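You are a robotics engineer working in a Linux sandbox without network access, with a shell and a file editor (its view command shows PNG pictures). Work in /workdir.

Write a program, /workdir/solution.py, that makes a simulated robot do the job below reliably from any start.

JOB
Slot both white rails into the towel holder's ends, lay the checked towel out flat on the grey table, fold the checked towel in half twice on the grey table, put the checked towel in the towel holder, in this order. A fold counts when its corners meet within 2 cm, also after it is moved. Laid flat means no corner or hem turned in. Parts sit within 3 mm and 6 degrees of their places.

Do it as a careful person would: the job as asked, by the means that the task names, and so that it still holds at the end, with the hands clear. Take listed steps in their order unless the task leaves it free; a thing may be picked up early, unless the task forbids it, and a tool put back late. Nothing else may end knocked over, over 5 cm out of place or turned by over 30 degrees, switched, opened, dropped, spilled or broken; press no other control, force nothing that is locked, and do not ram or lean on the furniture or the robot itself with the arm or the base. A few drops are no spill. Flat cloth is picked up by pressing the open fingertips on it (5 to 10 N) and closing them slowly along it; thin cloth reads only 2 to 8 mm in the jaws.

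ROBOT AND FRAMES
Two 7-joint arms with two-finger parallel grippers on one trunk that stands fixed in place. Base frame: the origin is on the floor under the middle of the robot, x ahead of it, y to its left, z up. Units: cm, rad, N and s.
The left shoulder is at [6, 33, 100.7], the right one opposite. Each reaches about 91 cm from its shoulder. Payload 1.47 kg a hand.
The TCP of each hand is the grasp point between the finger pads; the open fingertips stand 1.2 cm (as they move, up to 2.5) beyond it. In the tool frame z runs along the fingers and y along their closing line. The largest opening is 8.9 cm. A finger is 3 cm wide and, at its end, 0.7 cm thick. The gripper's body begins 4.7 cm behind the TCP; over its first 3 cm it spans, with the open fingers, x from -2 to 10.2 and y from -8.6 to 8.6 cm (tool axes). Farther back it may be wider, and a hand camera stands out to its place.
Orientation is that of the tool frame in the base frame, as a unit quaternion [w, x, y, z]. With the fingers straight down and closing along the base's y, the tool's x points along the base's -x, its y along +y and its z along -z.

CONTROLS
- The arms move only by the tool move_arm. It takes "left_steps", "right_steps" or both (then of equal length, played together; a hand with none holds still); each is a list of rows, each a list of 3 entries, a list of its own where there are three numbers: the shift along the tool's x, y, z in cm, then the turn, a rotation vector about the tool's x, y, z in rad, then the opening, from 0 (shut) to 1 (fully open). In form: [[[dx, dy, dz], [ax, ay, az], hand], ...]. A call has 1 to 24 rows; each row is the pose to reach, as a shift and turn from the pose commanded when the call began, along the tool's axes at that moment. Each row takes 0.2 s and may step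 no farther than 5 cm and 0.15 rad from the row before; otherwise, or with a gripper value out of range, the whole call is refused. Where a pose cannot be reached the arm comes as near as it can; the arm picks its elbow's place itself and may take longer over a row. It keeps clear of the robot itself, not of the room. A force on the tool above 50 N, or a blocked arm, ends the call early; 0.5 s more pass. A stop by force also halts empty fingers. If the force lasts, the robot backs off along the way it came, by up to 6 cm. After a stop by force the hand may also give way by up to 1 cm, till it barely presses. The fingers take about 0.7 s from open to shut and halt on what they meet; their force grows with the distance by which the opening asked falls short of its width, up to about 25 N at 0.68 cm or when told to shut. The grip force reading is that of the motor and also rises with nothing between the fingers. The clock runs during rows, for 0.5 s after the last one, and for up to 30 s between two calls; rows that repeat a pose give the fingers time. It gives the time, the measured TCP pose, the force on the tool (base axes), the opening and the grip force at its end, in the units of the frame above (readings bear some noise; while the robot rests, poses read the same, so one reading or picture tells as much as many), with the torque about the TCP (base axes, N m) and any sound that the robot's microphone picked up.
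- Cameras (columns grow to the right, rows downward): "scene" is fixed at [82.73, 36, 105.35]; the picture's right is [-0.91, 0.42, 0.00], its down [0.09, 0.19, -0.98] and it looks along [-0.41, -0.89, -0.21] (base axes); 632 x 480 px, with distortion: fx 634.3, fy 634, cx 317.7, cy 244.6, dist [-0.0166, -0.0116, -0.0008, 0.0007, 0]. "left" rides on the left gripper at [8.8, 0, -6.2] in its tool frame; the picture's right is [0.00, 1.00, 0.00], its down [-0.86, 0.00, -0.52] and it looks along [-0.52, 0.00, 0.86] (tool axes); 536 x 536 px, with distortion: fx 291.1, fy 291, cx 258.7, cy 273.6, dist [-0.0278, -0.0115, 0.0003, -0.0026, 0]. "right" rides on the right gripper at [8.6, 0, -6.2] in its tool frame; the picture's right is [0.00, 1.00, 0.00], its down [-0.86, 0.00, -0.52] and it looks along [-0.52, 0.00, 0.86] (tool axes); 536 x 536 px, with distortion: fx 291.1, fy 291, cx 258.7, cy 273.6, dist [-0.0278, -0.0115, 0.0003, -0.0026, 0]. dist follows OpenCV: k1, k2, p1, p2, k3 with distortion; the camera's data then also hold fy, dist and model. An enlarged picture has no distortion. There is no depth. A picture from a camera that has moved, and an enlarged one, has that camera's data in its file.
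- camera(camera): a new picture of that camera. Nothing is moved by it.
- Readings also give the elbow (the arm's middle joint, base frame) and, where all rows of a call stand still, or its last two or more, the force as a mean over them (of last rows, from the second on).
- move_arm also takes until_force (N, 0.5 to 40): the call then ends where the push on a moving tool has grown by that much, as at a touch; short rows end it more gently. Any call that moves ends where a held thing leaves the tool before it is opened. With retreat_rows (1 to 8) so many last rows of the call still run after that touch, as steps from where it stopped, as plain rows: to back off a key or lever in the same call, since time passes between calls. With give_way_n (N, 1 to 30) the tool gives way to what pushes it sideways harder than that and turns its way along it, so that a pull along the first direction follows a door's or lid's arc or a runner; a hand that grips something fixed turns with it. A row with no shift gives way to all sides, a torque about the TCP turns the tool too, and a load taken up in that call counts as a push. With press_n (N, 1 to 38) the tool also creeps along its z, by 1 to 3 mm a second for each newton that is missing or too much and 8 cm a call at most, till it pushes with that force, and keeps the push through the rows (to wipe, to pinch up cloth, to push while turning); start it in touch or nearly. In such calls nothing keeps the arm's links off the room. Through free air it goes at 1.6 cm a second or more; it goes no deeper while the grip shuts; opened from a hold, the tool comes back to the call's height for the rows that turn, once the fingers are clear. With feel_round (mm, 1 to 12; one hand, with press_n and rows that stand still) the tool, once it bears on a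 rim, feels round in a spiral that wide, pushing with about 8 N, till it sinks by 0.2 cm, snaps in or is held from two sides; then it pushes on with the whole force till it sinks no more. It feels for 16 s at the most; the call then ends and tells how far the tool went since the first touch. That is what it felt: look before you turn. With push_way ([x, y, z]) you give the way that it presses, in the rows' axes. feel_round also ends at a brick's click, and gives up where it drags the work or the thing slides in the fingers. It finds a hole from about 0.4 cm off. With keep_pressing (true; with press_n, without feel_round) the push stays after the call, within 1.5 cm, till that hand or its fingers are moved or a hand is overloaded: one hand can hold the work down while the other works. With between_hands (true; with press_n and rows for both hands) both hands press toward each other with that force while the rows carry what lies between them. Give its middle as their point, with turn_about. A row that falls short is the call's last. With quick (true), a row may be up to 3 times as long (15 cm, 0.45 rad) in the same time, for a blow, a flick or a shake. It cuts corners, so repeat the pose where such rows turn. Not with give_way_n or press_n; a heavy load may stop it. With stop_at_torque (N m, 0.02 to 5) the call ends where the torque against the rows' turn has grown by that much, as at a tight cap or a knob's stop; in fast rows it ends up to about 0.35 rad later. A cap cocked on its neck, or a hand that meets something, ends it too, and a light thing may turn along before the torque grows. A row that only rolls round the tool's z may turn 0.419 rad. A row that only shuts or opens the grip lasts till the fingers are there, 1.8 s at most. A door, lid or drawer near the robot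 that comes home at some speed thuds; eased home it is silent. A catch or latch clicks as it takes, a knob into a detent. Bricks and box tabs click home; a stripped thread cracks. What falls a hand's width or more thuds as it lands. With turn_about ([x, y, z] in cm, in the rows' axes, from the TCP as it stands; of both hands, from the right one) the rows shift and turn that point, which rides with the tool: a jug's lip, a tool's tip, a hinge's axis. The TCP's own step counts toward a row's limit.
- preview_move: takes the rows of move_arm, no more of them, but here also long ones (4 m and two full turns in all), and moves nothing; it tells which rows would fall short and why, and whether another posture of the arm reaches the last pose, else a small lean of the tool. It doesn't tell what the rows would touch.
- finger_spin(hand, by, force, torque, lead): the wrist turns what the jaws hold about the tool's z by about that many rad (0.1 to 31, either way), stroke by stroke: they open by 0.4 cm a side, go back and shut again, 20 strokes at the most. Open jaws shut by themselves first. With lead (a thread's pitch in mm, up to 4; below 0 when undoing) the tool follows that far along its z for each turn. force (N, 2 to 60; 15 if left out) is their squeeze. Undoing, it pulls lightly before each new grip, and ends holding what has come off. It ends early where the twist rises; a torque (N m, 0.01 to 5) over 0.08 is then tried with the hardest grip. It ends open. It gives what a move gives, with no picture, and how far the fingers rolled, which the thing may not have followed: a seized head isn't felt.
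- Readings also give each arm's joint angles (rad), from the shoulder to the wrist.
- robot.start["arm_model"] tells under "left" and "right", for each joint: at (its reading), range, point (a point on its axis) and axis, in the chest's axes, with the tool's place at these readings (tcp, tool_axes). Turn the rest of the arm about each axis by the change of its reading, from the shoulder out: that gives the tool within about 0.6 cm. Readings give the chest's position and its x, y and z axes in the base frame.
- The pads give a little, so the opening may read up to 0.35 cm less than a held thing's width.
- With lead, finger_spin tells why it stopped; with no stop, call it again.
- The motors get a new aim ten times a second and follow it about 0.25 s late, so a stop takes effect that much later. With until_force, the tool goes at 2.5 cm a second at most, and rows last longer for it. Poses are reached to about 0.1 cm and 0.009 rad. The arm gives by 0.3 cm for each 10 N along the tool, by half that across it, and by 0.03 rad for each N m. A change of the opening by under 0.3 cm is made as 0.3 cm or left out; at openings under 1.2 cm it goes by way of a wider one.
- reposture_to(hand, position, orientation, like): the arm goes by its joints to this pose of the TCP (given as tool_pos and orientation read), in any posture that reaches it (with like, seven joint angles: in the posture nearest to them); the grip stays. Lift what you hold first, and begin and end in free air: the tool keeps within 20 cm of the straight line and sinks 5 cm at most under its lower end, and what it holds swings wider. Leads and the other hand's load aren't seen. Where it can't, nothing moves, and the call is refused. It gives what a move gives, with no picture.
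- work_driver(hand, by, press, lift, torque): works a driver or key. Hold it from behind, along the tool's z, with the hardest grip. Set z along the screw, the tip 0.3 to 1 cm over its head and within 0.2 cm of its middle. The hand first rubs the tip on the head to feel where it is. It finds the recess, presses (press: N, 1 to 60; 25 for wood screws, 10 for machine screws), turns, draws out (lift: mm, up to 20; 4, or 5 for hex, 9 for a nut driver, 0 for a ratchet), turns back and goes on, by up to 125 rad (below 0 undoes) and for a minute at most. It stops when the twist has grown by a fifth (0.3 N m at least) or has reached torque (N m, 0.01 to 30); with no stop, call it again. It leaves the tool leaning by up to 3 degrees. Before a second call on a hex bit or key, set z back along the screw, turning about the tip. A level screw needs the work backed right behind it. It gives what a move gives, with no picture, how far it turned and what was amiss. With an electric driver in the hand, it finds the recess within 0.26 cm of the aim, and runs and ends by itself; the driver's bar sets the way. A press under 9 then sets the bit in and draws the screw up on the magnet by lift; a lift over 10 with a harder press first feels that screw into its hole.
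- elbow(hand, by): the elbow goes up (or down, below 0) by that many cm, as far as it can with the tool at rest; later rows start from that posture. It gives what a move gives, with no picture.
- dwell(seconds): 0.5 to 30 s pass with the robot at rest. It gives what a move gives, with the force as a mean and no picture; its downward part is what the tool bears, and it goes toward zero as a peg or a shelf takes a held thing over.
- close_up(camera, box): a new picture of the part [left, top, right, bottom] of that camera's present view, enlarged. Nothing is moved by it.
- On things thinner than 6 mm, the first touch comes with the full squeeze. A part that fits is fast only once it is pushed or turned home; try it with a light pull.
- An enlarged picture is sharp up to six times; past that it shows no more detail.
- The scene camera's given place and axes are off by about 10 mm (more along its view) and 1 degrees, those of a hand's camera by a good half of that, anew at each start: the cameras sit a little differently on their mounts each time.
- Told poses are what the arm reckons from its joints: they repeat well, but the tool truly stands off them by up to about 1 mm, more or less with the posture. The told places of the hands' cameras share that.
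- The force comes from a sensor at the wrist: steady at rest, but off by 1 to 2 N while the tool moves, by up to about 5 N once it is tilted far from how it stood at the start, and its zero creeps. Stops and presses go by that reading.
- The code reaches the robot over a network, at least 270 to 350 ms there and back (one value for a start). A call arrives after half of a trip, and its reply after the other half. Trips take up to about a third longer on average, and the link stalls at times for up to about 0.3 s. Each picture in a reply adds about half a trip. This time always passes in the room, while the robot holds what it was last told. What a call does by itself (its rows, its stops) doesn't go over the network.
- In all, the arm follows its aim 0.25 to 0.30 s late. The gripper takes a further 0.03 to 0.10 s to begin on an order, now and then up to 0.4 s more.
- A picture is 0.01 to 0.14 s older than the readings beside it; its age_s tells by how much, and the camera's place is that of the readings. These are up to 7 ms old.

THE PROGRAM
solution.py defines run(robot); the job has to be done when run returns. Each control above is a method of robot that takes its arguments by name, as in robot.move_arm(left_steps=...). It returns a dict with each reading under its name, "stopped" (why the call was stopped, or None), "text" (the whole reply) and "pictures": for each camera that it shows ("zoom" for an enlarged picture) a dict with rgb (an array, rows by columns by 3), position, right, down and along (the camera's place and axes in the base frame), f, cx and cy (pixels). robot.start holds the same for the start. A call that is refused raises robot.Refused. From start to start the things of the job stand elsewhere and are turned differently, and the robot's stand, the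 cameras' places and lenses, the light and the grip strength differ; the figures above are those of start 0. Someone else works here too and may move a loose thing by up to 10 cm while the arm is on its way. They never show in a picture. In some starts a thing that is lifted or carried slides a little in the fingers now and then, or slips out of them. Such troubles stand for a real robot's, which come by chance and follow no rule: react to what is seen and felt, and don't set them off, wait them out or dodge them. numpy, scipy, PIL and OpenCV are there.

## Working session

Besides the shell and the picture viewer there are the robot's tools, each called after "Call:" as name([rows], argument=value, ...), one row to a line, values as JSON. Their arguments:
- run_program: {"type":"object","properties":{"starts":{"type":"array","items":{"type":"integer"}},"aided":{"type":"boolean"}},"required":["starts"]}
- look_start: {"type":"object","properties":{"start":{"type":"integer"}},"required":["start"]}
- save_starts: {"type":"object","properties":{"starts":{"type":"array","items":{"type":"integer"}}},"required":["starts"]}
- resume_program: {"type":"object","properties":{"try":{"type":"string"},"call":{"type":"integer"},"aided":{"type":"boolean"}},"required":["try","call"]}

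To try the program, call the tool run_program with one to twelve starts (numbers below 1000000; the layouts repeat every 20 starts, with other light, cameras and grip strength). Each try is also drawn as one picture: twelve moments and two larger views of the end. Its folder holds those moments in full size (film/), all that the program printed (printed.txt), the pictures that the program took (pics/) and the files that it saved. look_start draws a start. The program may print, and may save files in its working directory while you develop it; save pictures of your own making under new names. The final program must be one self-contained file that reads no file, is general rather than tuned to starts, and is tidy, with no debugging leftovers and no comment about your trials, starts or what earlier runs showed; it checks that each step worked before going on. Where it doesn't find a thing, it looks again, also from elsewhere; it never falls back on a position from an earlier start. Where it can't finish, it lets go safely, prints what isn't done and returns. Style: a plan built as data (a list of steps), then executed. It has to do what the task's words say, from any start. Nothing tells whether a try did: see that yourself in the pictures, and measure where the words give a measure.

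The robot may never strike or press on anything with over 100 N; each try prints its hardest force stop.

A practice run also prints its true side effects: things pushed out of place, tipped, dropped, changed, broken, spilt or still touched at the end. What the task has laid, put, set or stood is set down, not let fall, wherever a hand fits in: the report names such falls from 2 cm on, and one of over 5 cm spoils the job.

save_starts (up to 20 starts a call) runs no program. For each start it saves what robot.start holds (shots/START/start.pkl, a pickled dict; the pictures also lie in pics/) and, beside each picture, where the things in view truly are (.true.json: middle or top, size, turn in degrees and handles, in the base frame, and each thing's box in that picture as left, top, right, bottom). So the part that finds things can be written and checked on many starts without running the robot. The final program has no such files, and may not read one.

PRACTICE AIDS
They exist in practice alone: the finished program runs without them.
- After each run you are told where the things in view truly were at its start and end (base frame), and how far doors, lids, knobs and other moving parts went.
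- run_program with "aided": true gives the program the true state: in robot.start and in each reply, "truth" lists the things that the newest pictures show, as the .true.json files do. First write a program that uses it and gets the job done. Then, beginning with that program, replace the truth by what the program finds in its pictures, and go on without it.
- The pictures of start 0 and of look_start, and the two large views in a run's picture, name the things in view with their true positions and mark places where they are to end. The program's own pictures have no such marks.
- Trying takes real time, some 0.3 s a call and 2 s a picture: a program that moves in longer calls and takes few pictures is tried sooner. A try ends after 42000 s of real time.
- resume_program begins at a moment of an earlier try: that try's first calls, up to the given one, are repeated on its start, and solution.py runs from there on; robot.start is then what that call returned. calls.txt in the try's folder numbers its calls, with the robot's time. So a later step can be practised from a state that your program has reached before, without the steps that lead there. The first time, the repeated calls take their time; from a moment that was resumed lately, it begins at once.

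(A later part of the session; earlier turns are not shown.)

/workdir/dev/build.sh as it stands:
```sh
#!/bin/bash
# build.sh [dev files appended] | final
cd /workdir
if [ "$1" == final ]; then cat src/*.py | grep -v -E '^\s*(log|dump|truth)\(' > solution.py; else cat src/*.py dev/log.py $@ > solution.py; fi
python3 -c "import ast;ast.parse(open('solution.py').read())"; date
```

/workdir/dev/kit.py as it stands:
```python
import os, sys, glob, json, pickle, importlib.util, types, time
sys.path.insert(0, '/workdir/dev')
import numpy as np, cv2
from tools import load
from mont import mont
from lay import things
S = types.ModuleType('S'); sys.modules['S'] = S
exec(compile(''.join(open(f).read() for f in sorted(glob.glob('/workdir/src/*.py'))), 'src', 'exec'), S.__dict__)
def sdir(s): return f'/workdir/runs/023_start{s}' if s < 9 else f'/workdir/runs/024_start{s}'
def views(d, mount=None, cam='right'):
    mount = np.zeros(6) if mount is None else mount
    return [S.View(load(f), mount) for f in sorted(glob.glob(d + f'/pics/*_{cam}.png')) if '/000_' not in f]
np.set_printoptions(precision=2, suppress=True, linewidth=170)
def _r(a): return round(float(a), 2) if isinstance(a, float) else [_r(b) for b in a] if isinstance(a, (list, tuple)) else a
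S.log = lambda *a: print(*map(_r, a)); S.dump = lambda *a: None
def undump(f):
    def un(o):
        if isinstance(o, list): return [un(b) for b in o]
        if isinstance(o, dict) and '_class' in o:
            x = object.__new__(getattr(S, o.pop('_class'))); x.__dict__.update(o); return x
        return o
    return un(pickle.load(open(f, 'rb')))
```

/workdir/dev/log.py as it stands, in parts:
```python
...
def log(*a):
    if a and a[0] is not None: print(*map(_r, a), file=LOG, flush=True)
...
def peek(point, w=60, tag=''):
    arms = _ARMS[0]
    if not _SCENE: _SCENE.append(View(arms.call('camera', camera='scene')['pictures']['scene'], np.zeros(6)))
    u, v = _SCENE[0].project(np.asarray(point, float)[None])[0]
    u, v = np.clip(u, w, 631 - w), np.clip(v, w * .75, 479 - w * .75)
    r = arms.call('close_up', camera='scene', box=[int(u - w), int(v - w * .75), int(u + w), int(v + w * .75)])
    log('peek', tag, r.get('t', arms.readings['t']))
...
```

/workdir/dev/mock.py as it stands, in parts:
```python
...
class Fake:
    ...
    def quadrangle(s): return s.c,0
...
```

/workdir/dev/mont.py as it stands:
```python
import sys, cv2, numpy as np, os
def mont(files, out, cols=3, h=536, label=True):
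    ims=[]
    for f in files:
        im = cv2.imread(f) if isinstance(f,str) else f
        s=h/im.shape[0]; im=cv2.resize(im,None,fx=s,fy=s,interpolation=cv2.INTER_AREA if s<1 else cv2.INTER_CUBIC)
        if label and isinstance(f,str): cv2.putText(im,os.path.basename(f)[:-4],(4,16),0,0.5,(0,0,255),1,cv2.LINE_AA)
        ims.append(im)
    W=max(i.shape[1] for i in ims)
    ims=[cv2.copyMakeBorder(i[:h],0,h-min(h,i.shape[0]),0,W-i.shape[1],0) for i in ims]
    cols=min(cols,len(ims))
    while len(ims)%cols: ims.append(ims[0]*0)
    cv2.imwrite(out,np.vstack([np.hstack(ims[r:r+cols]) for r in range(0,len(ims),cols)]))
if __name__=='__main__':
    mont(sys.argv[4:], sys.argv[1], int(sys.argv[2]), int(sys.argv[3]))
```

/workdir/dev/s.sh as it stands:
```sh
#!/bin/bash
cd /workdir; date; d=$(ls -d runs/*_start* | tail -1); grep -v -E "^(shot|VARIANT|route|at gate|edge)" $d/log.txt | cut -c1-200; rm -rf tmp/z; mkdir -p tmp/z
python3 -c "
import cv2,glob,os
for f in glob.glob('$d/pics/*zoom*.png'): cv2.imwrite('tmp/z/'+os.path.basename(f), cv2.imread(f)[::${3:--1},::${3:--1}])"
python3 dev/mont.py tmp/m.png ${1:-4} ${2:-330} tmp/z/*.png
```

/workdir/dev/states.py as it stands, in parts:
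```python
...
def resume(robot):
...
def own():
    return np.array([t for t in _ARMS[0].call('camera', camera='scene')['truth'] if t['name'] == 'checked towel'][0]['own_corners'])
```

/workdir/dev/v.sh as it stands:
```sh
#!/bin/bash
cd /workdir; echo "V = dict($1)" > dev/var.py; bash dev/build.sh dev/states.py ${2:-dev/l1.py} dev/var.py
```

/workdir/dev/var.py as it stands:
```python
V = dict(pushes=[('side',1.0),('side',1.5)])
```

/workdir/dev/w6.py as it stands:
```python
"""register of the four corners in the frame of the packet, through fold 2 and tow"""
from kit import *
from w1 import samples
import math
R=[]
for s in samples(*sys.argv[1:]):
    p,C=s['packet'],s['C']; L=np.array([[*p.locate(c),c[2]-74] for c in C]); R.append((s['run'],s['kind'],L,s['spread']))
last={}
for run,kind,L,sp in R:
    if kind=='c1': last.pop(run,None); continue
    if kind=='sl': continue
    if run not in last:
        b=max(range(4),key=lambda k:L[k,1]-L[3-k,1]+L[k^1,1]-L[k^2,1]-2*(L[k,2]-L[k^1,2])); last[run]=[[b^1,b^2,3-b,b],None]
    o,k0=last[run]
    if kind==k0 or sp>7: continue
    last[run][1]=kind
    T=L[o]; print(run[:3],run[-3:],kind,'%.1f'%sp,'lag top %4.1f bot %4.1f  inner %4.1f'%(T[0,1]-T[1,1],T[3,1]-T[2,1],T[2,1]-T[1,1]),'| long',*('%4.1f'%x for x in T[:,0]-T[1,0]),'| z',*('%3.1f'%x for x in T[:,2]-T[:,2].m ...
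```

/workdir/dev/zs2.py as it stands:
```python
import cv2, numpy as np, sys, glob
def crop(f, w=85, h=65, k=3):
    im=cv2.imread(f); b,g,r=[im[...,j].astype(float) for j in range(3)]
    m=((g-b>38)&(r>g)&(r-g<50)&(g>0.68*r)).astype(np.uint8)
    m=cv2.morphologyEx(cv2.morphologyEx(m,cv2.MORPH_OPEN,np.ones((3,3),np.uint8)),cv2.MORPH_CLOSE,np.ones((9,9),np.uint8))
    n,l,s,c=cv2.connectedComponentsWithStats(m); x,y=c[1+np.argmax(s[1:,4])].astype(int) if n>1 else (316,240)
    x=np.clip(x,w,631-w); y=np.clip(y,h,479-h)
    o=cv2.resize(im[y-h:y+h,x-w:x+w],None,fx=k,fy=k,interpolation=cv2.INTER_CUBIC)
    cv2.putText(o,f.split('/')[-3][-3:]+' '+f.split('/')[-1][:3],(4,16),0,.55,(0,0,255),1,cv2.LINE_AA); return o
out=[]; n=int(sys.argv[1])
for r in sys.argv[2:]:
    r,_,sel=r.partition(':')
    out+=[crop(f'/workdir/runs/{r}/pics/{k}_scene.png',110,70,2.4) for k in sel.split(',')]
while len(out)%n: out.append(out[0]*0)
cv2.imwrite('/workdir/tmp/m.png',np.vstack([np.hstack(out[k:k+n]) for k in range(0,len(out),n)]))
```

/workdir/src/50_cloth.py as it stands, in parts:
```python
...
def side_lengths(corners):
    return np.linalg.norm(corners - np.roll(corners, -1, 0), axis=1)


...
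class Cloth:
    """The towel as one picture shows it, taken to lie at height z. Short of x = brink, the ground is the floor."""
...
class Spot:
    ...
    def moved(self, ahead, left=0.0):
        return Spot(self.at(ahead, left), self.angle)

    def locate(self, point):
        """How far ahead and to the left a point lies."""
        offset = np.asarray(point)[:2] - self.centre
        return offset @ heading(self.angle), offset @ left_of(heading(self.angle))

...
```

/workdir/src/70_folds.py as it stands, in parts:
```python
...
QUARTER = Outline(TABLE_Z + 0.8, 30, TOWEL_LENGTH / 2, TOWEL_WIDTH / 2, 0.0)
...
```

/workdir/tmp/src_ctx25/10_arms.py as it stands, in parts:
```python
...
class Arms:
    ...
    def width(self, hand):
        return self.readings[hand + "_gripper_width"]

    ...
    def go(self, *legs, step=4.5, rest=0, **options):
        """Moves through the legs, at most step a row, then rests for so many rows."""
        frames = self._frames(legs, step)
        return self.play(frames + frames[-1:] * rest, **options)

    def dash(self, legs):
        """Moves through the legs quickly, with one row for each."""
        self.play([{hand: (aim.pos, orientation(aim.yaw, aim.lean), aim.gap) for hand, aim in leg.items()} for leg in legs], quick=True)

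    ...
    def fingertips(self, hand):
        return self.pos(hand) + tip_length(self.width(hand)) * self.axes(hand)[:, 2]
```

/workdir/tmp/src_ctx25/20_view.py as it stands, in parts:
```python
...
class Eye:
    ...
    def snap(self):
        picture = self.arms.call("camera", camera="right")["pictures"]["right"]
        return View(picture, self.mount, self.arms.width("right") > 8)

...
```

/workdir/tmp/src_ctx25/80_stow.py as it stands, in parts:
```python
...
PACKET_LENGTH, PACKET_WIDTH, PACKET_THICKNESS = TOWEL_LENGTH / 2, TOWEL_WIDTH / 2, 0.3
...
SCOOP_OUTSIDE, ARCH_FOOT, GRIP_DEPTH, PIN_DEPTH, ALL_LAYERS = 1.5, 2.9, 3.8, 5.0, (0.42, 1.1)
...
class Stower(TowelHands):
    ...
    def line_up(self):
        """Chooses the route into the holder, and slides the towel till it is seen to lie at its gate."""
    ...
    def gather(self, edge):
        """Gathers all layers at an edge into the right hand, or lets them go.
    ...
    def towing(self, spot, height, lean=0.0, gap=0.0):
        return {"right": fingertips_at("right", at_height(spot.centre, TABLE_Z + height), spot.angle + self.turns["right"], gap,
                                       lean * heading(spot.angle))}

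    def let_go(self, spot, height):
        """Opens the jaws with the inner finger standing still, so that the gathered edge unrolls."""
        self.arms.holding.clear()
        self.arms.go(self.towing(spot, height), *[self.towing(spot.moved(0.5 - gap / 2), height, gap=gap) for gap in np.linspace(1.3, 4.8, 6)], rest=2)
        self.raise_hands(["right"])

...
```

View /workdir/tmp/m.png

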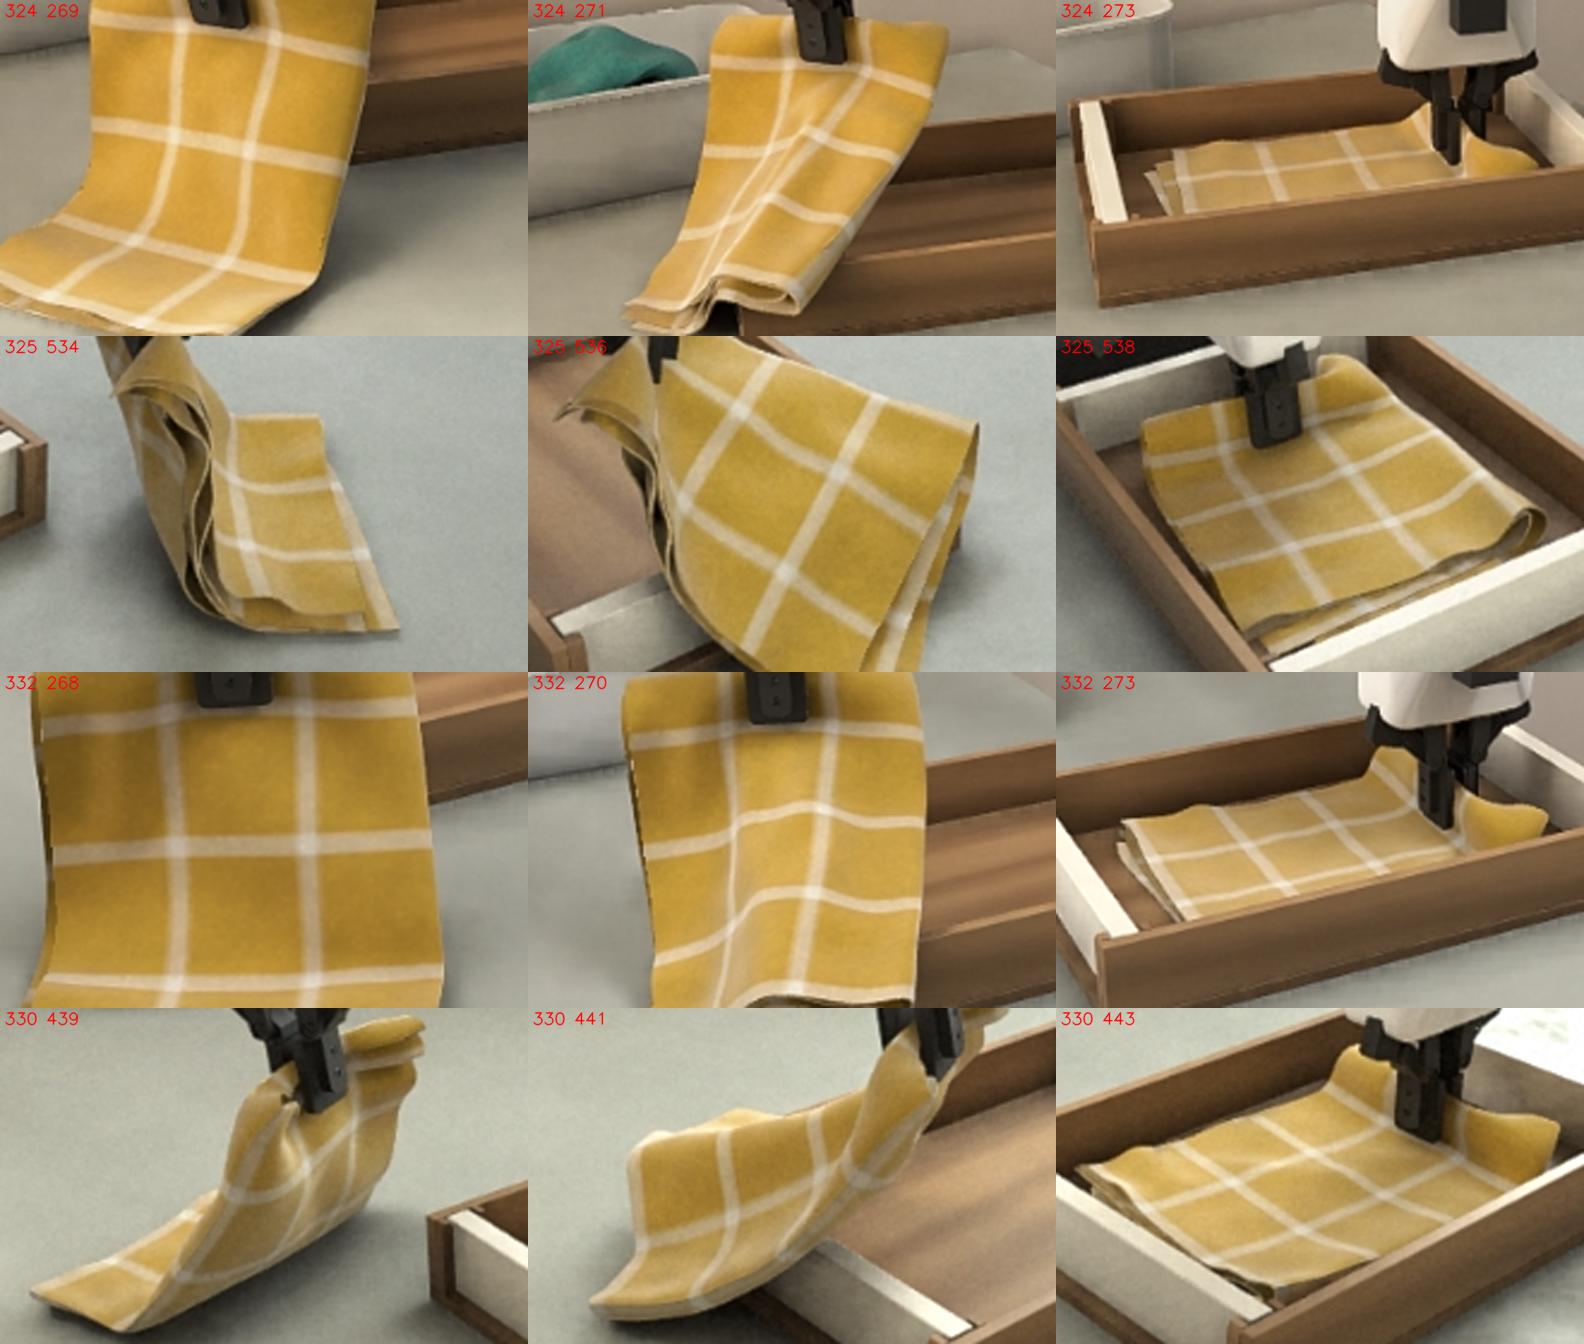

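```bash
cd /workdir; cat > dev/l7.py <<'E'
def run(robot):
    n, plan, arms, eye, work, sp, fo, so = resume(robot)
    log('VARIANT', V); globals().update(V.get('g', {}))
    sp.cloth = Cloth(eye.snap(), sp.where, sp.table.edge, QUARTER.ground)
    so.line_up(); P = fo.packet
    def show(tag, P=P, pic=True):
        C = own(); L = np.array([[*P.locate(c), c[2] - 74] for c in C])[V.get('order', [0, 3, 2, 1])]
        log('%-8s' % tag, '  '.join('%5.1f %4.1f %4.1f' % tuple(l) for l in L - L[1]), ' spread %.1f' % max(math.dist(a, b) for a, b in itertools.combinations(C, 2)), L[1].round(1), arms.width('right'))
        if pic: peek((C.mean(0) + arms.fingertips('right')) / 2, 150)
    show('start', pic=False)
    length = side_lengths(sp.cloth.quadrangle()[0])[::2].mean()
    if not so.gather(P.moved(-length / 2, V.get('side', 0))): return
    arms.holding.add('right')
    grip = P.moved(GRIP_DEPTH - PACKET_LENGTH / 2)
    for item in V['path']:
        if isinstance(item, list): arms.dash([so.towing(grip.moved(a), h, l) for a, h, l in item]); show('dash')
        else:
            a, h, l = item[:3]
            try: so.arms.go(so.towing(grip.moved(a), h, l), step=2, rest=2 * (len(item) > 3))
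            except Trouble as t: log('TROUBLE', t)
            if len(item) > 3: show('%g %g' % (h, l))
    so.let_go(grip.moved(V['end']), 1.0); show('end')
E
bash dev/v.sh "path=[(0,12,0,1),(6,23,0,1),(6,23,-.5,1),(6,23,-1.0,1),(12,23,-1.0),(4,17,-1.0),(2,12,-.5,1),(2,4,0),(1,1,0,1),[(3,2,0),(6,3,0),(6,3,0),(-3,2,0),(-4,1,0)]], end=-4" dev/l7.py
```

```text
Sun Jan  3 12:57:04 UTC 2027
```

Call:
resume_program(try="094_start319", call=225, aided=true)

```text
start 319: the program ran to its end; ended at 668 s after 38 calls; force stops 0; side effects: none; picture: runs/104_start319/film.png
truly, at the start (base frame, cm): towel holder middle [47.1, -39.7, 76.5], turned -130.0 degrees; white rail middle [49.4, -36.9, 76.9], turned -40.0 degrees; white rail middle [44.8, -42.5, 76.9], turned -40.0 degrees; checked towel middle [51.0, -5.2, 76.3], its own corners [[41.2, -6.8, 74.1], [47.9, -14.6, 74.9], [64.2, 3.3, 74.1], [45.2, -8.6, 78.7]], 18% lying open; grey table top [63.5, -18.0, 74.0], turned 90.0 degrees; towel holder top [47.1, -39.7, 74.8], turned -130.0 degrees; laundry tub middle [58.5, 35.0, 78.2], turned -79.0 degrees
truly, at the end (base frame, cm): towel holder middle [46.8, -40.1, 76.5], turned -130.0 degrees; white rail middle [34.8, -30.2, 76.9], turned 50.0 degrees; white rail middle [58.8, -50.0, 76.9], turned 51.0 degrees; checked towel middle [35.7, -15.3, 75.4], its own corners [[44.0, -8.8, 74.1], [39.7, -11.8, 74.1], [43.9, -12.8, 74.1], [44.4, -11.6, 74.1]], 15% lying open; grey table top [63.5, -18.0, 74.0], turned 90.0 degrees; towel holder top [46.8, -40.1, 74.8], turned -130.0 degrees; laundry tub middle [58.5, 35.0, 78.2], turned -79.0 degrees
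```

```bash
cd /workdir; bash dev/s.sh 4 330 1 | grep -v peek
```

```text
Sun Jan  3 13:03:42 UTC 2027
start      0.8  0.7  0.2    0.0  0.0  0.0    0.9  0.2 -0.3    0.8  1.4 -0.3  spread 1.6 [11.1 -8.7  0.4] 8.88
scooping [ 35.71 -12.92  74.25] 2.09 [ 0.1 -1.4  5. ] [-0.01  0.1 ]
scoop [ 35.61 -12.92  74.69] 0.84
12 0       0.7  0.6  0.2    0.0  0.0  0.0    1.0  0.1 -0.3    1.1  1.3 -0.3  spread 1.7 [ 2.2 -9.5  0.4] 0.71
23 0       0.3 -0.2  0.2    0.0  0.0  0.0   -0.0 -0.3 -1.3   -1.1  1.6 -2.1  spread 3.2 [ 0.3 -7.8  4.3] 0.69
23 -0.5    0.6 -0.2  0.1    0.0  0.0  0.0   -0.5 -0.0 -1.1   -2.7  0.9 -1.5  spread 3.8 [-0.4 -6.4  4.2] 0.69
23 -1      0.7  0.1  0.0    0.0  0.0  0.0   -0.5  0.2 -0.7   -3.3  0.8 -0.8  spread 4.2 [-0.6 -5.6  4.2] 0.64
12 -0.5    2.3  0.5  0.0    0.0  0.0  0.0   -1.4 -0.0  0.0   -0.8  4.1  0.0  spread 4.7 [-4.3 -8.4  0.1] 0.64
1 0        2.7  0.2 -0.1    0.0  0.0  0.0   -1.3  0.3 -0.1   -0.5  4.5 -0.1  spread 5.4 [-4.7 -8.7  0.2] 0.69
dash       2.7  0.1  0.0    0.0  0.0  0.0   -1.1  0.6  0.0    0.3  4.7  0.0  spread 5.2 [-7.3 -9.   0.1] 0.84
end        2.8  0.0  0.0    0.0  0.0  0.0   -1.1  0.6  0.0    0.4  4.7  0.0  spread 5.2 [-7.5 -8.8  0.1] 4.8
```

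View /workdir/tmp/m.png

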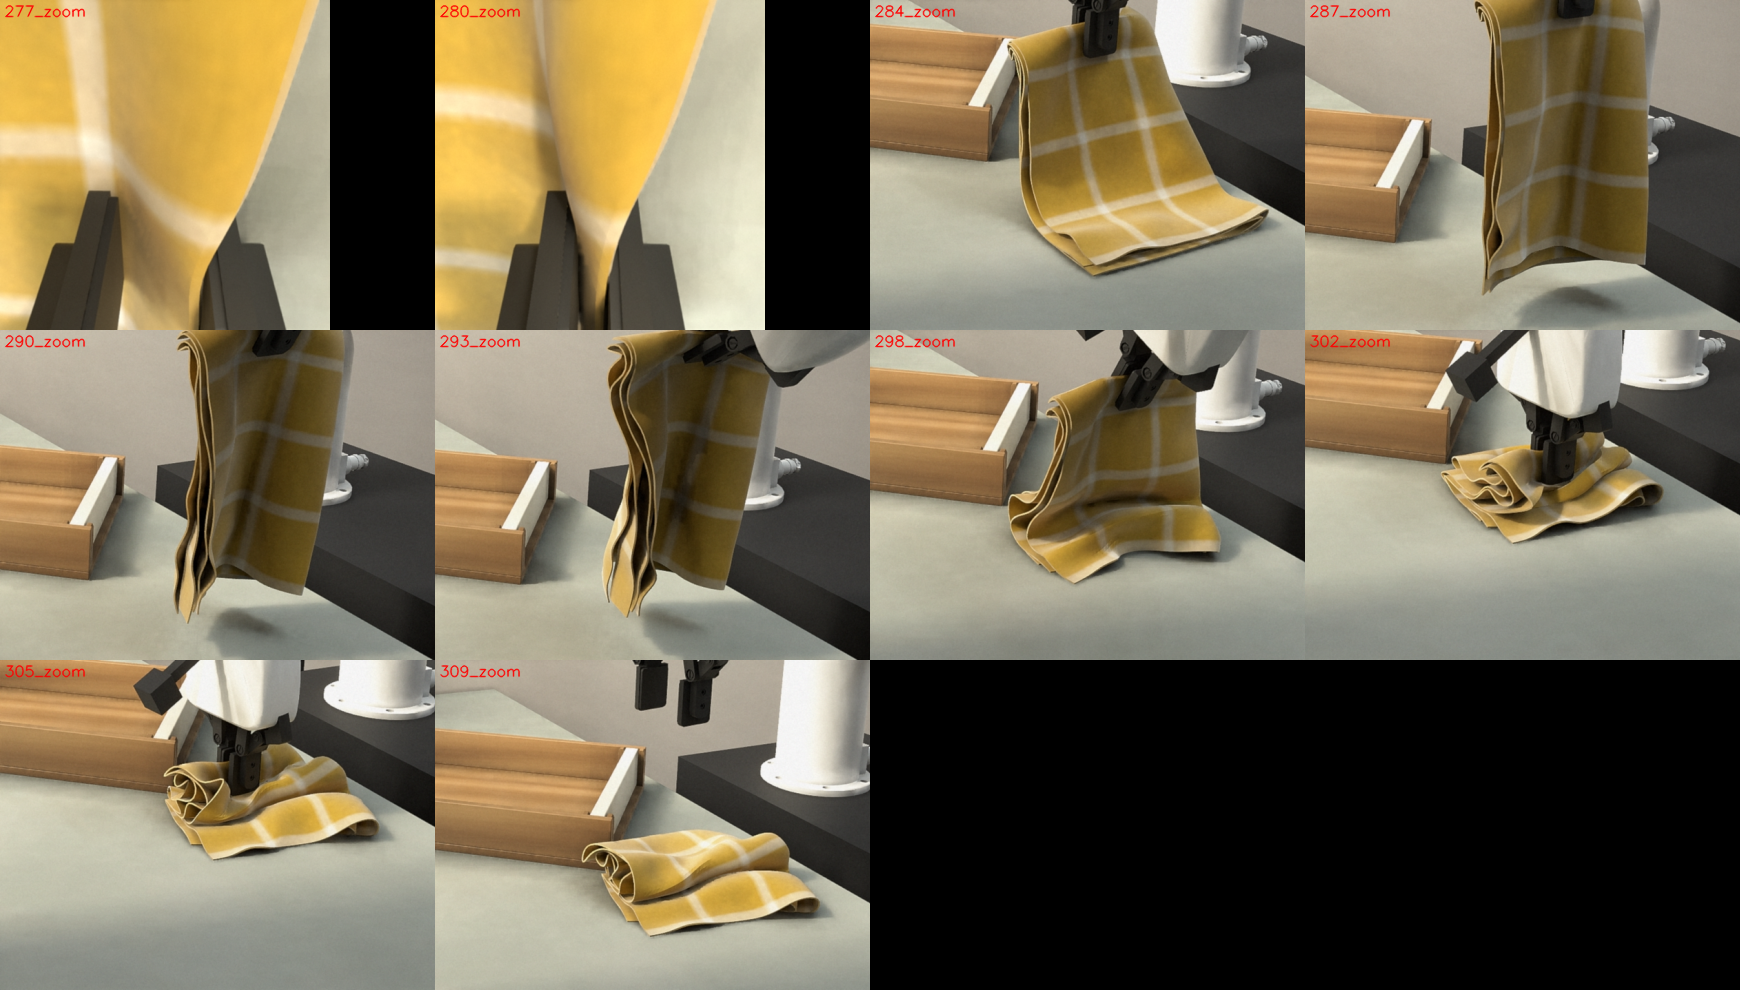

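```bash
cd /workdir; for s in 312 321 323 317; do grep -E "STEP draw|^route|^scoop " runs/094_start$s/log.txt | tr '\n' ';'; echo;  ls runs/094_start$s/pics/ | grep scene | cut -c1-3 | tr '\n' ' '; echo; done; git -C . log --oneline 2>/dev/null | head -3; ls tmp | tr '\n' ' '; grep -n -A8 "def tow(self)" runs/094_start321/solution.py 2>/dev/null | head -30
```

```text
route [ 48.18 -33.49] 10.43 0.85 [73.81 -7.04] 2.25;scoop [ 69.84 -13.77  74.51] 0.63;STEP draw it into the holder 630.9;route [ 48.19 -33.47] 10.41 0.85 [73.83 -7.02] 2.25;scoop [ 69.94 -13.74  74.33] 0.8;STEP draw it into the holder 1671.9;
000 000 107 107 111 111 141 141 164 164 202 202 205 205 209 209 211 211 239 239 242 242 246 246 248 248 274 274 276 276 278 278 342 342 346 346 364 364 398 398 402 402 418 418 441 441 493 493 515 515 550 550 553 553 557 557 559 559 585 585 588 588 592 592 594 594 619 619 621 621 623 623 
route [ 41.87 -55.45] -11.83 0.75 [ 76.71 -42.96] 1.69;scoop [ 69.92 -47.2   74.31] 0.92;STEP draw it into the holder 1681.8;
000 000 118 118 122 122 141 141 164 164 220 220 243 243 293 293 315 315 376 376 380 380 396 396 417 417 469 469 501 501 546 546 549 549 553 553 555 555 581 581 584 584 588 588 590 590 615 615 617 617 619 619 
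route [ 49.08 -45.25] 101.66 0.0 [ 42.41 -12.93] 0.0;scoop [ 44.37 -20.67  74.17] 0.76;STEP draw it into the holder 700.5;
000 000 157 157 161 161 190 190 212 212 248 248 252 252 256 256 258 258 288 288 291 291 295 295 297 297 323 323 325 325 327 327 
route [ 52.04 -41.16] 0.51 1.15 [ 76.12 -15.19] 4.25;scoop [ 73.22 -22.69  74.23] 0.71;STEP draw it into the holder 633.9;
000 000 125 125 129 129 148 148 171 171 209 209 212 212 216 216 218 218 246 246 249 249 253 253 255 255 281 281 283 283 285 285 
a.png all_left0.png all_left1.png all_right0.png all_right1.png all_scene0.png all_scene1.png e1.py e2.py e3.py e4.py e5.py feat.pkl m.png m1.png m2.png mock_a.txt mock_b.txt r5.txt samples.pkl src_078 src_084 src_091 src_ctx25 z 2039:    def tow(self):
2040-        """The hand's places on the way, each with a height and a lean."""
2041-        end = self.home.moved(SCOOP_DEPTH - PACKET_LENGTH / 2)
2042-        return ([(self.tail(1).moved(-3), TOW_HEIGHT, TOW_LEAN)] +
2043-                [(self.tail(share).moved(share - 1 - TOW_LENGTH), TOW_HEIGHT - 2 + 2 * share, TOW_LEAN) for share in np.linspace(1, 0, 6)] +
2044-                [(end.moved(0.3), 3.0, 0.0), (end.moved(-0.2), 1.5, 0.0)])
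2045-
2046-
2047-class Stower(TowelHands):
--
2154:    def tow(self):
2155-        grip, path = self.folder.packet.moved(SCOOP_DEPTH - PACKET_LENGTH / 2), self.route.tow()
2156-        self.move(self.towing(grip.moved(-0.3), 3), self.towing(grip.moved(-3), TOW_HEIGHT, TOW_LEAN), step=1.5, rest=1)
2157-        truth('scene')
2158-        self.move(*[self.towing(*place) for place in path[:2]], step=1.5)
2159-        truth('scene')
2160-        self.move(*[self.towing(*place) for place in path[2:]], step=1.4, rest=1)
2161-        log("stow force", self.arms.force("right"))
2162-        truth('scene')
```

```bash
cd /workdir; grep -n "^TOW_\|^SCOOP_\|^TAIL_" runs/094_start321/solution.py; python3 dev/zs2.py 3 094_start312:274,276,278 094_start321:615,617,619 094_start323:323,325,327 094_start317:281,283,285
```

```text
2006:SCOOP_DEPTH, SCOOP_OUTSIDE, FOUR_LAYERS = 4.4, 1.5, (0.36, 1.05)
2007:TOW_HEIGHT, TOW_LEAN, TOW_LENGTH = 9.0, -0.15, 12.0
2008:TAIL_HOME, TAIL_RADIUS = 7.6, 8.0
```

View /workdir/tmp/m.png

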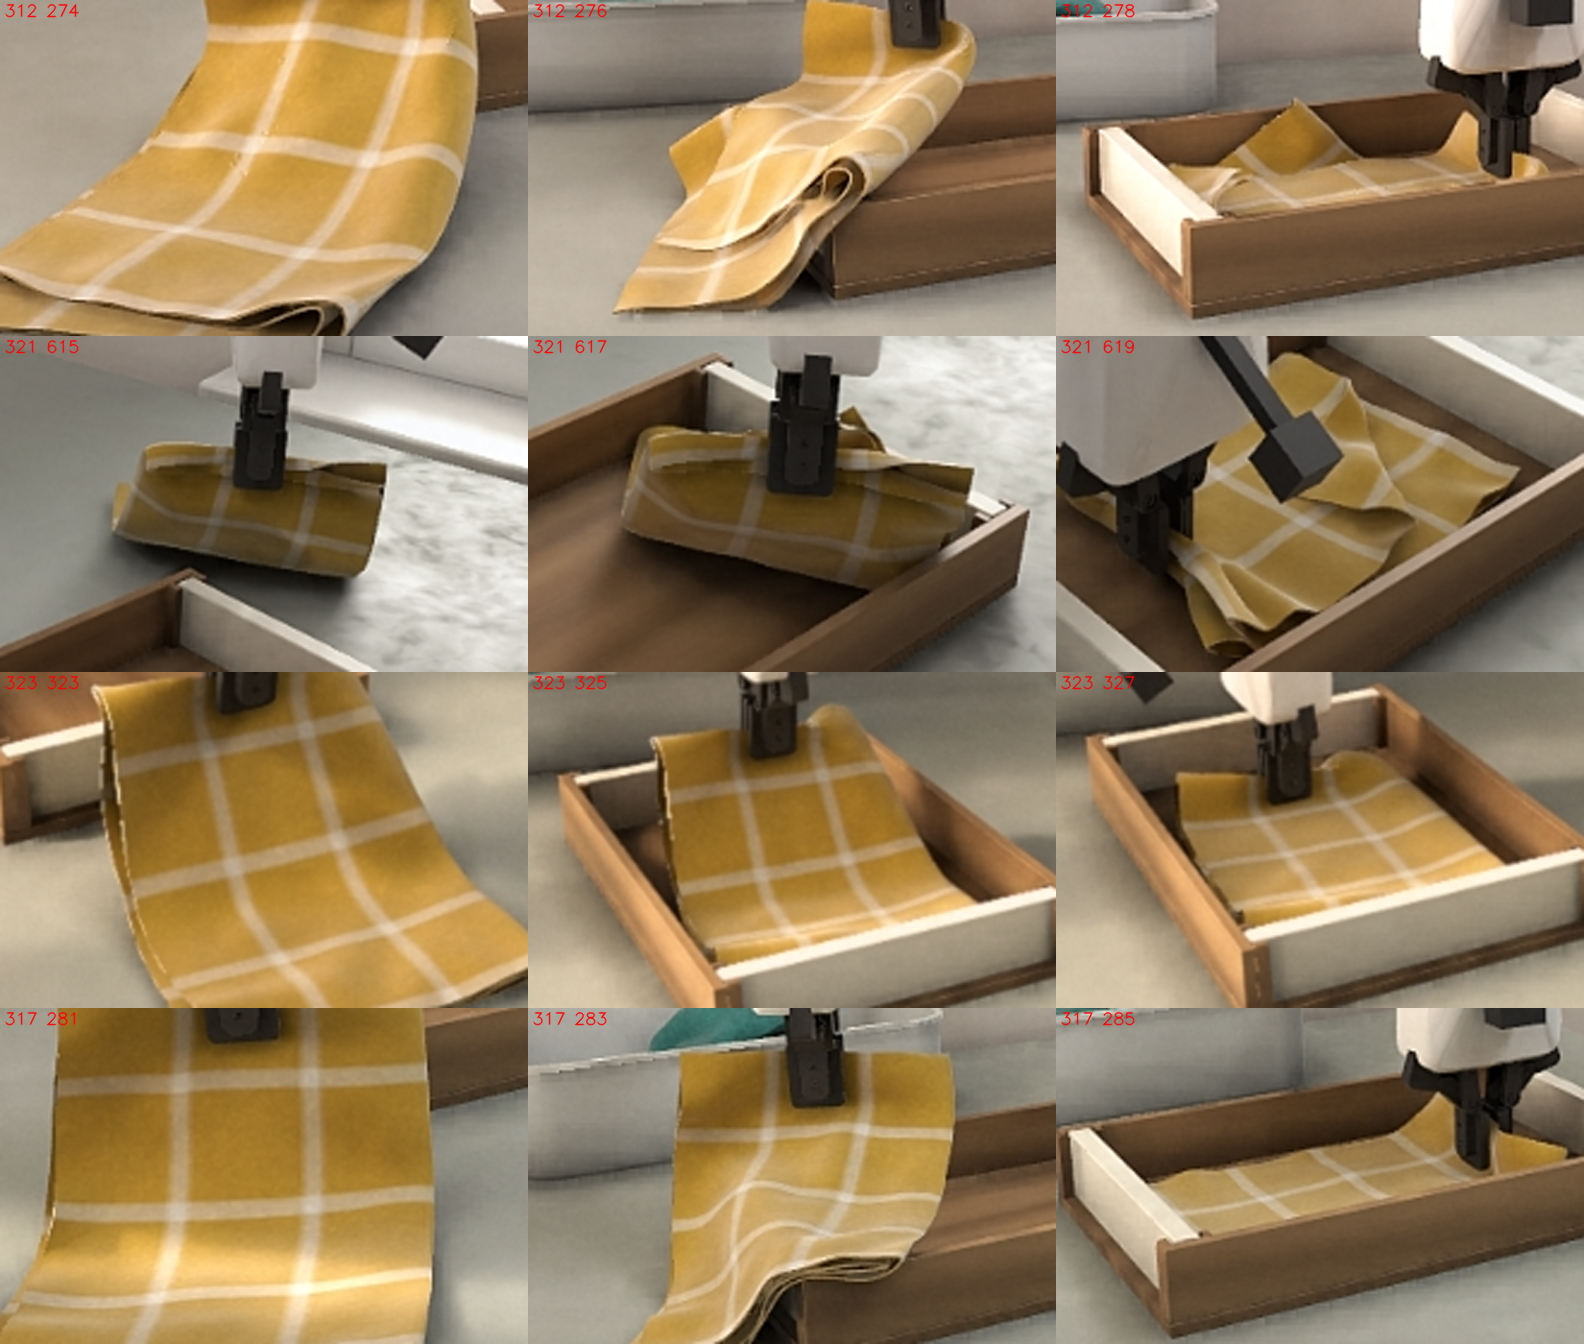

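```bash
cd /workdir; cat dev/sc.py | head -20; grep -E "^scoop|^shot|^folded" runs/102_start325/log.txt | cut -c1-120 | head -24; for s in 324 327 330 332 334; do grep -E "^scooping" runs/102_start$s/log.txt; done; ls runs/102_start3{24,25,27,30,32,34}/pics/*zoom*png | tr '\n' ' '; for s in 324 325 327 329 330 332 334 335; do echo $s $(grep "^margins" runs/102_start$s/log.txt); grep -A12 "STEP pinch its new" runs/102_start$s/log.txt | grep -E "^(pinch|crease)" | cut -c1-100; done
```

```text
import re,glob,sys,cv2,os,shutil
shutil.rmtree('tmp/z',ignore_errors=True); os.makedirs('tmp/z')
for d in sorted(sum((glob.glob(f'runs/{p}') for p in sys.argv[1:]),[])):
    calls=[l.split() for l in open(d+'/calls.txt') if re.match(r'\d+ ',l)]
    zs=sorted(glob.glob(d+'/pics/*zoom.png')); cu=[float(c[1]) for c in calls if c[3]=='close_up']
    for l in open(d+'/log.txt'):
        if l.startswith('shot scoop'):
            t=float(l.split()[3]); k=min(range(len(cu)),key=lambda k:abs(cu[k]-t))
            cv2.imwrite(f"tmp/z/{d[-3:]}_{int(t):04d}_{l.split()[-1]}.png", cv2.imread(zs[k])[::-1,::-1])
folded [33.54 22.97 33.5  22.98] 0.49 [33.9, 23.55] [ 71.83  -4.79  42.87  12.12  31.15  -7.64  60.09 -24.53]
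folded [23.37 16.42 23.14 17.28] 0.68 [23.66, 17.36] [ 46.48   4.04  46.98 -19.32  63.4  -19.2   63.75   3.94]
folded [23.31 16.4  23.43 17.21] 0.71 [23.73, 17.48] [ 77.03  -6.64  63.68 -25.74  76.88 -35.47  90.96 -16.74]
scooping [ 72.81 -27.56  74.22] 2.04 [-1.  -1.3  6.4] [0.06 0.09]
shot scooping right 1149.5 [ 72.81 -27.56  74.22] 2.04
scoop [ 72.3  -27.38  74.36] 1.29
shot scoop right 1154.6 [ 72.29 -27.83  76.48] 1.23
scooping [ 72.98 -27.73  74.23] 2.07 [-0.7 -1.8  7. ] [0.06 0.09]
shot scooping right 1174.0 [ 72.98 -27.73  74.23] 2.07
scoop [ 72.49 -27.69  74.47] 1.37
shot scoop right 1178.7 [ 72.53 -27.99  76.43] 1.32
scooping [ 72.45 -28.55  74.23] 1.99 [ 0.  -0.9  6.2] [0.07 0.09]
shot scooping right 1198.0 [ 72.45 -28.55  74.23] 1.99
scoop [ 72.08 -28.62  74.46] 1.37
shot scoop right 1202.6 [ 72.03 -28.88  76.45] 1.37
folded [22.85 15.85 22.59 17.52] 0.47 [23.23, 17.53] [ 75.76  -8.16  63.5  -27.44  76.43 -36.6   89.92 -18.47]
folded [23.02 15.84 22.64 17.49] 0.53 [23.37, 17.5] [ 77.27  -6.64  64.13 -25.54  76.71 -35.17  90.93 -17.56]
scooping [ 73.02 -27.21  74.25] 2.07 [-0.9 -1.   6.5] [0.07 0.09]
shot scooping right 1248.7 [ 73.02 -27.21  74.25] 2.07
scoop [ 72.51 -27.23  74.35] 1.4
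shot scoop right 1253.0 [ 72.52 -27.55  76.55] 1.4
scooping [ 73.17 -27.23  74.23] 2.13 [-1.2 -1.4  7. ] [0.07 0.09]
shot scooping right 1272.5 [ 73.17 -27.23  74.23] 2.13
scoop [ 72.72 -26.89  74.56] 1.32
scooping [ 70.63 -36.99  74.25] 2.13 [-1.7 -1.5  7.5] [0.09 0.06]
scooping [ 48.32 -22.08  74.26] 2.0 [ 1.7 -1.1  5. ] [-0.03  0.11]
scooping [ 38.35 -33.01  74.24] 2.0 [ 0.2 -1.7  6.6] [-0.02  0.1 ]
scooping [ 69.46 -10.53  74.23] 2.0 [-1.3 -1.4  6.1] [0.04 0.1 ]
scooping [ 57.21 -15.01  74.27] 1.96 [-0.3 -1.7  6.9] [0.04 0.1 ]
runs/102_start324/pics/263_zoom.png runs/102_start324/pics/267_zoom.png runs/102_start325/pics/427_zoom.png runs/102_start325/pics/430_zoom.png runs/102_start325/pics/438_zoom.png runs/102_start325/pics/441_zoom.png runs/102_start325/pics/449_zoom.png runs/102_start325/pics/452_zoom.png runs/102_start325/pics/472_zoom.png runs/102_start325/pics/475_zoom.png runs/102_start325/pics/483_zoom.png runs/102_start325/pics/487_zoom.png runs/102_start325/pics/495_zoom.png runs/102_start325/pics/498_zoom.png runs/102_start325/pics/518_zoom.png runs/102_start325/pics/521_zoom.png runs/102_start325/pics/529_zoom.png runs/102_start325/pics/532_zoom.png runs/102_start327/pics/370_zoom.png runs/102_start327/pics/373_zoom.png runs/102_start330/pics/434_zoom.png runs/102_start330/pics/437_zoom.png runs/102_start332/pics/262_zoom.png runs/102_start332/pics/266_zoom.png runs/102_start334/pics/239_zoom.png runs/102_start334/pics/243_zoom.png 324 margins [0.37 5.31] shear -0.81
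crease [50.  -8.7] -50.41 skew 7.59
pinch [['right', array([ 42.08, -15.24,  74.61]), 0.36, 0.3]]
pinch [['left', array([57.86, -1.94, 74.82]), 0.68, 4.0]]
325 margins [5.31 4.37] shear -0.09
crease [51.28 -6.55] -30.7 skew 7.28
pinch [['right', array([ 46.18, -15.14,  74.67]), 0.2, 3.0]]
pinch [['right', array([ 46.49, -15.44,  74.6 ]), 0.39, 0.4]]
pinch [['left', array([56.42,  2.11, 74.56]), 0.53, -0.8]]
327 margins [5.16 4.27] shear -0.35
crease [53.91 -6.83] -65.88 skew -0.15
pinch [['right', array([ 44.46, -11.04,  74.59]), 0.4, 0.1]]
pinch [['left', array([63.24, -2.47, 74.76]), 0.6, 3.1]]
329 margins [0.12 4.82] shear -1.08
crease [ 54.88 -13.09] -33.75 skew 9.34
pinch [['right', array([ 49.17, -21.63,  74.64]), 0.2, 1.1]]
pinch [['right', array([ 49.59, -21.87,  74.81]), 0.41, 3.1]]
pinch [['left', array([60.14, -4.4 , 74.45]), 1.28, 0.1]]
pinch [['left', array([59.79, -4.07, 74.52]), 1.24, 0.2]]
pinch [['left', array([60.57, -4.58, 74.5 ]), 1.21, 0.0]]
330 margins [0.17 5.11] shear -0.34
crease [ 51.08 -12.8 ] -53.83 skew 0.72
pinch [['right', array([ 42.78, -18.86,  74.65]), 0.19, 2.5]]
pinch [['right', array([ 42.92, -19.27,  74.6 ]), 0.35, 0.5]]
pinch [['left', array([59.33, -6.6 , 74.54]), 0.51, 0.5]]
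332 margins [0.27 5.41] shear -0.69
crease [46.74  6.94] -70.1 skew 4.06
pinch [['right', array([37.03,  3.3 , 74.52]), 0.4, -0.2]]
pinch [['left', array([56.32, 10.72, 74.68]), 0.64, 2.5]]
334 margins [0.27 5.21] shear -0.54
crease [46.15  6.83] -58.5 skew 1.84
pinch [['right', array([37.33,  1.49, 74.65]), 0.24, 1.7]]
pinch [['right', array([37.52,  1.06, 74.64]), 0.41, 0.9]]
pinch [['left', array([54.92, 12.47, 74.75]), 0.69, 2.5]]
335 margins [0.07 5.31] shear 0.17
crease [ 49.78 -12.67] -54.84 skew 12.13
pinch [['right', array([ 41.37, -18.68,  74.6 ]), 0.4, 0.0]]
pinch [['left', array([58.22, -6.81, 74.6 ]), 0.4, 4.0]]
```

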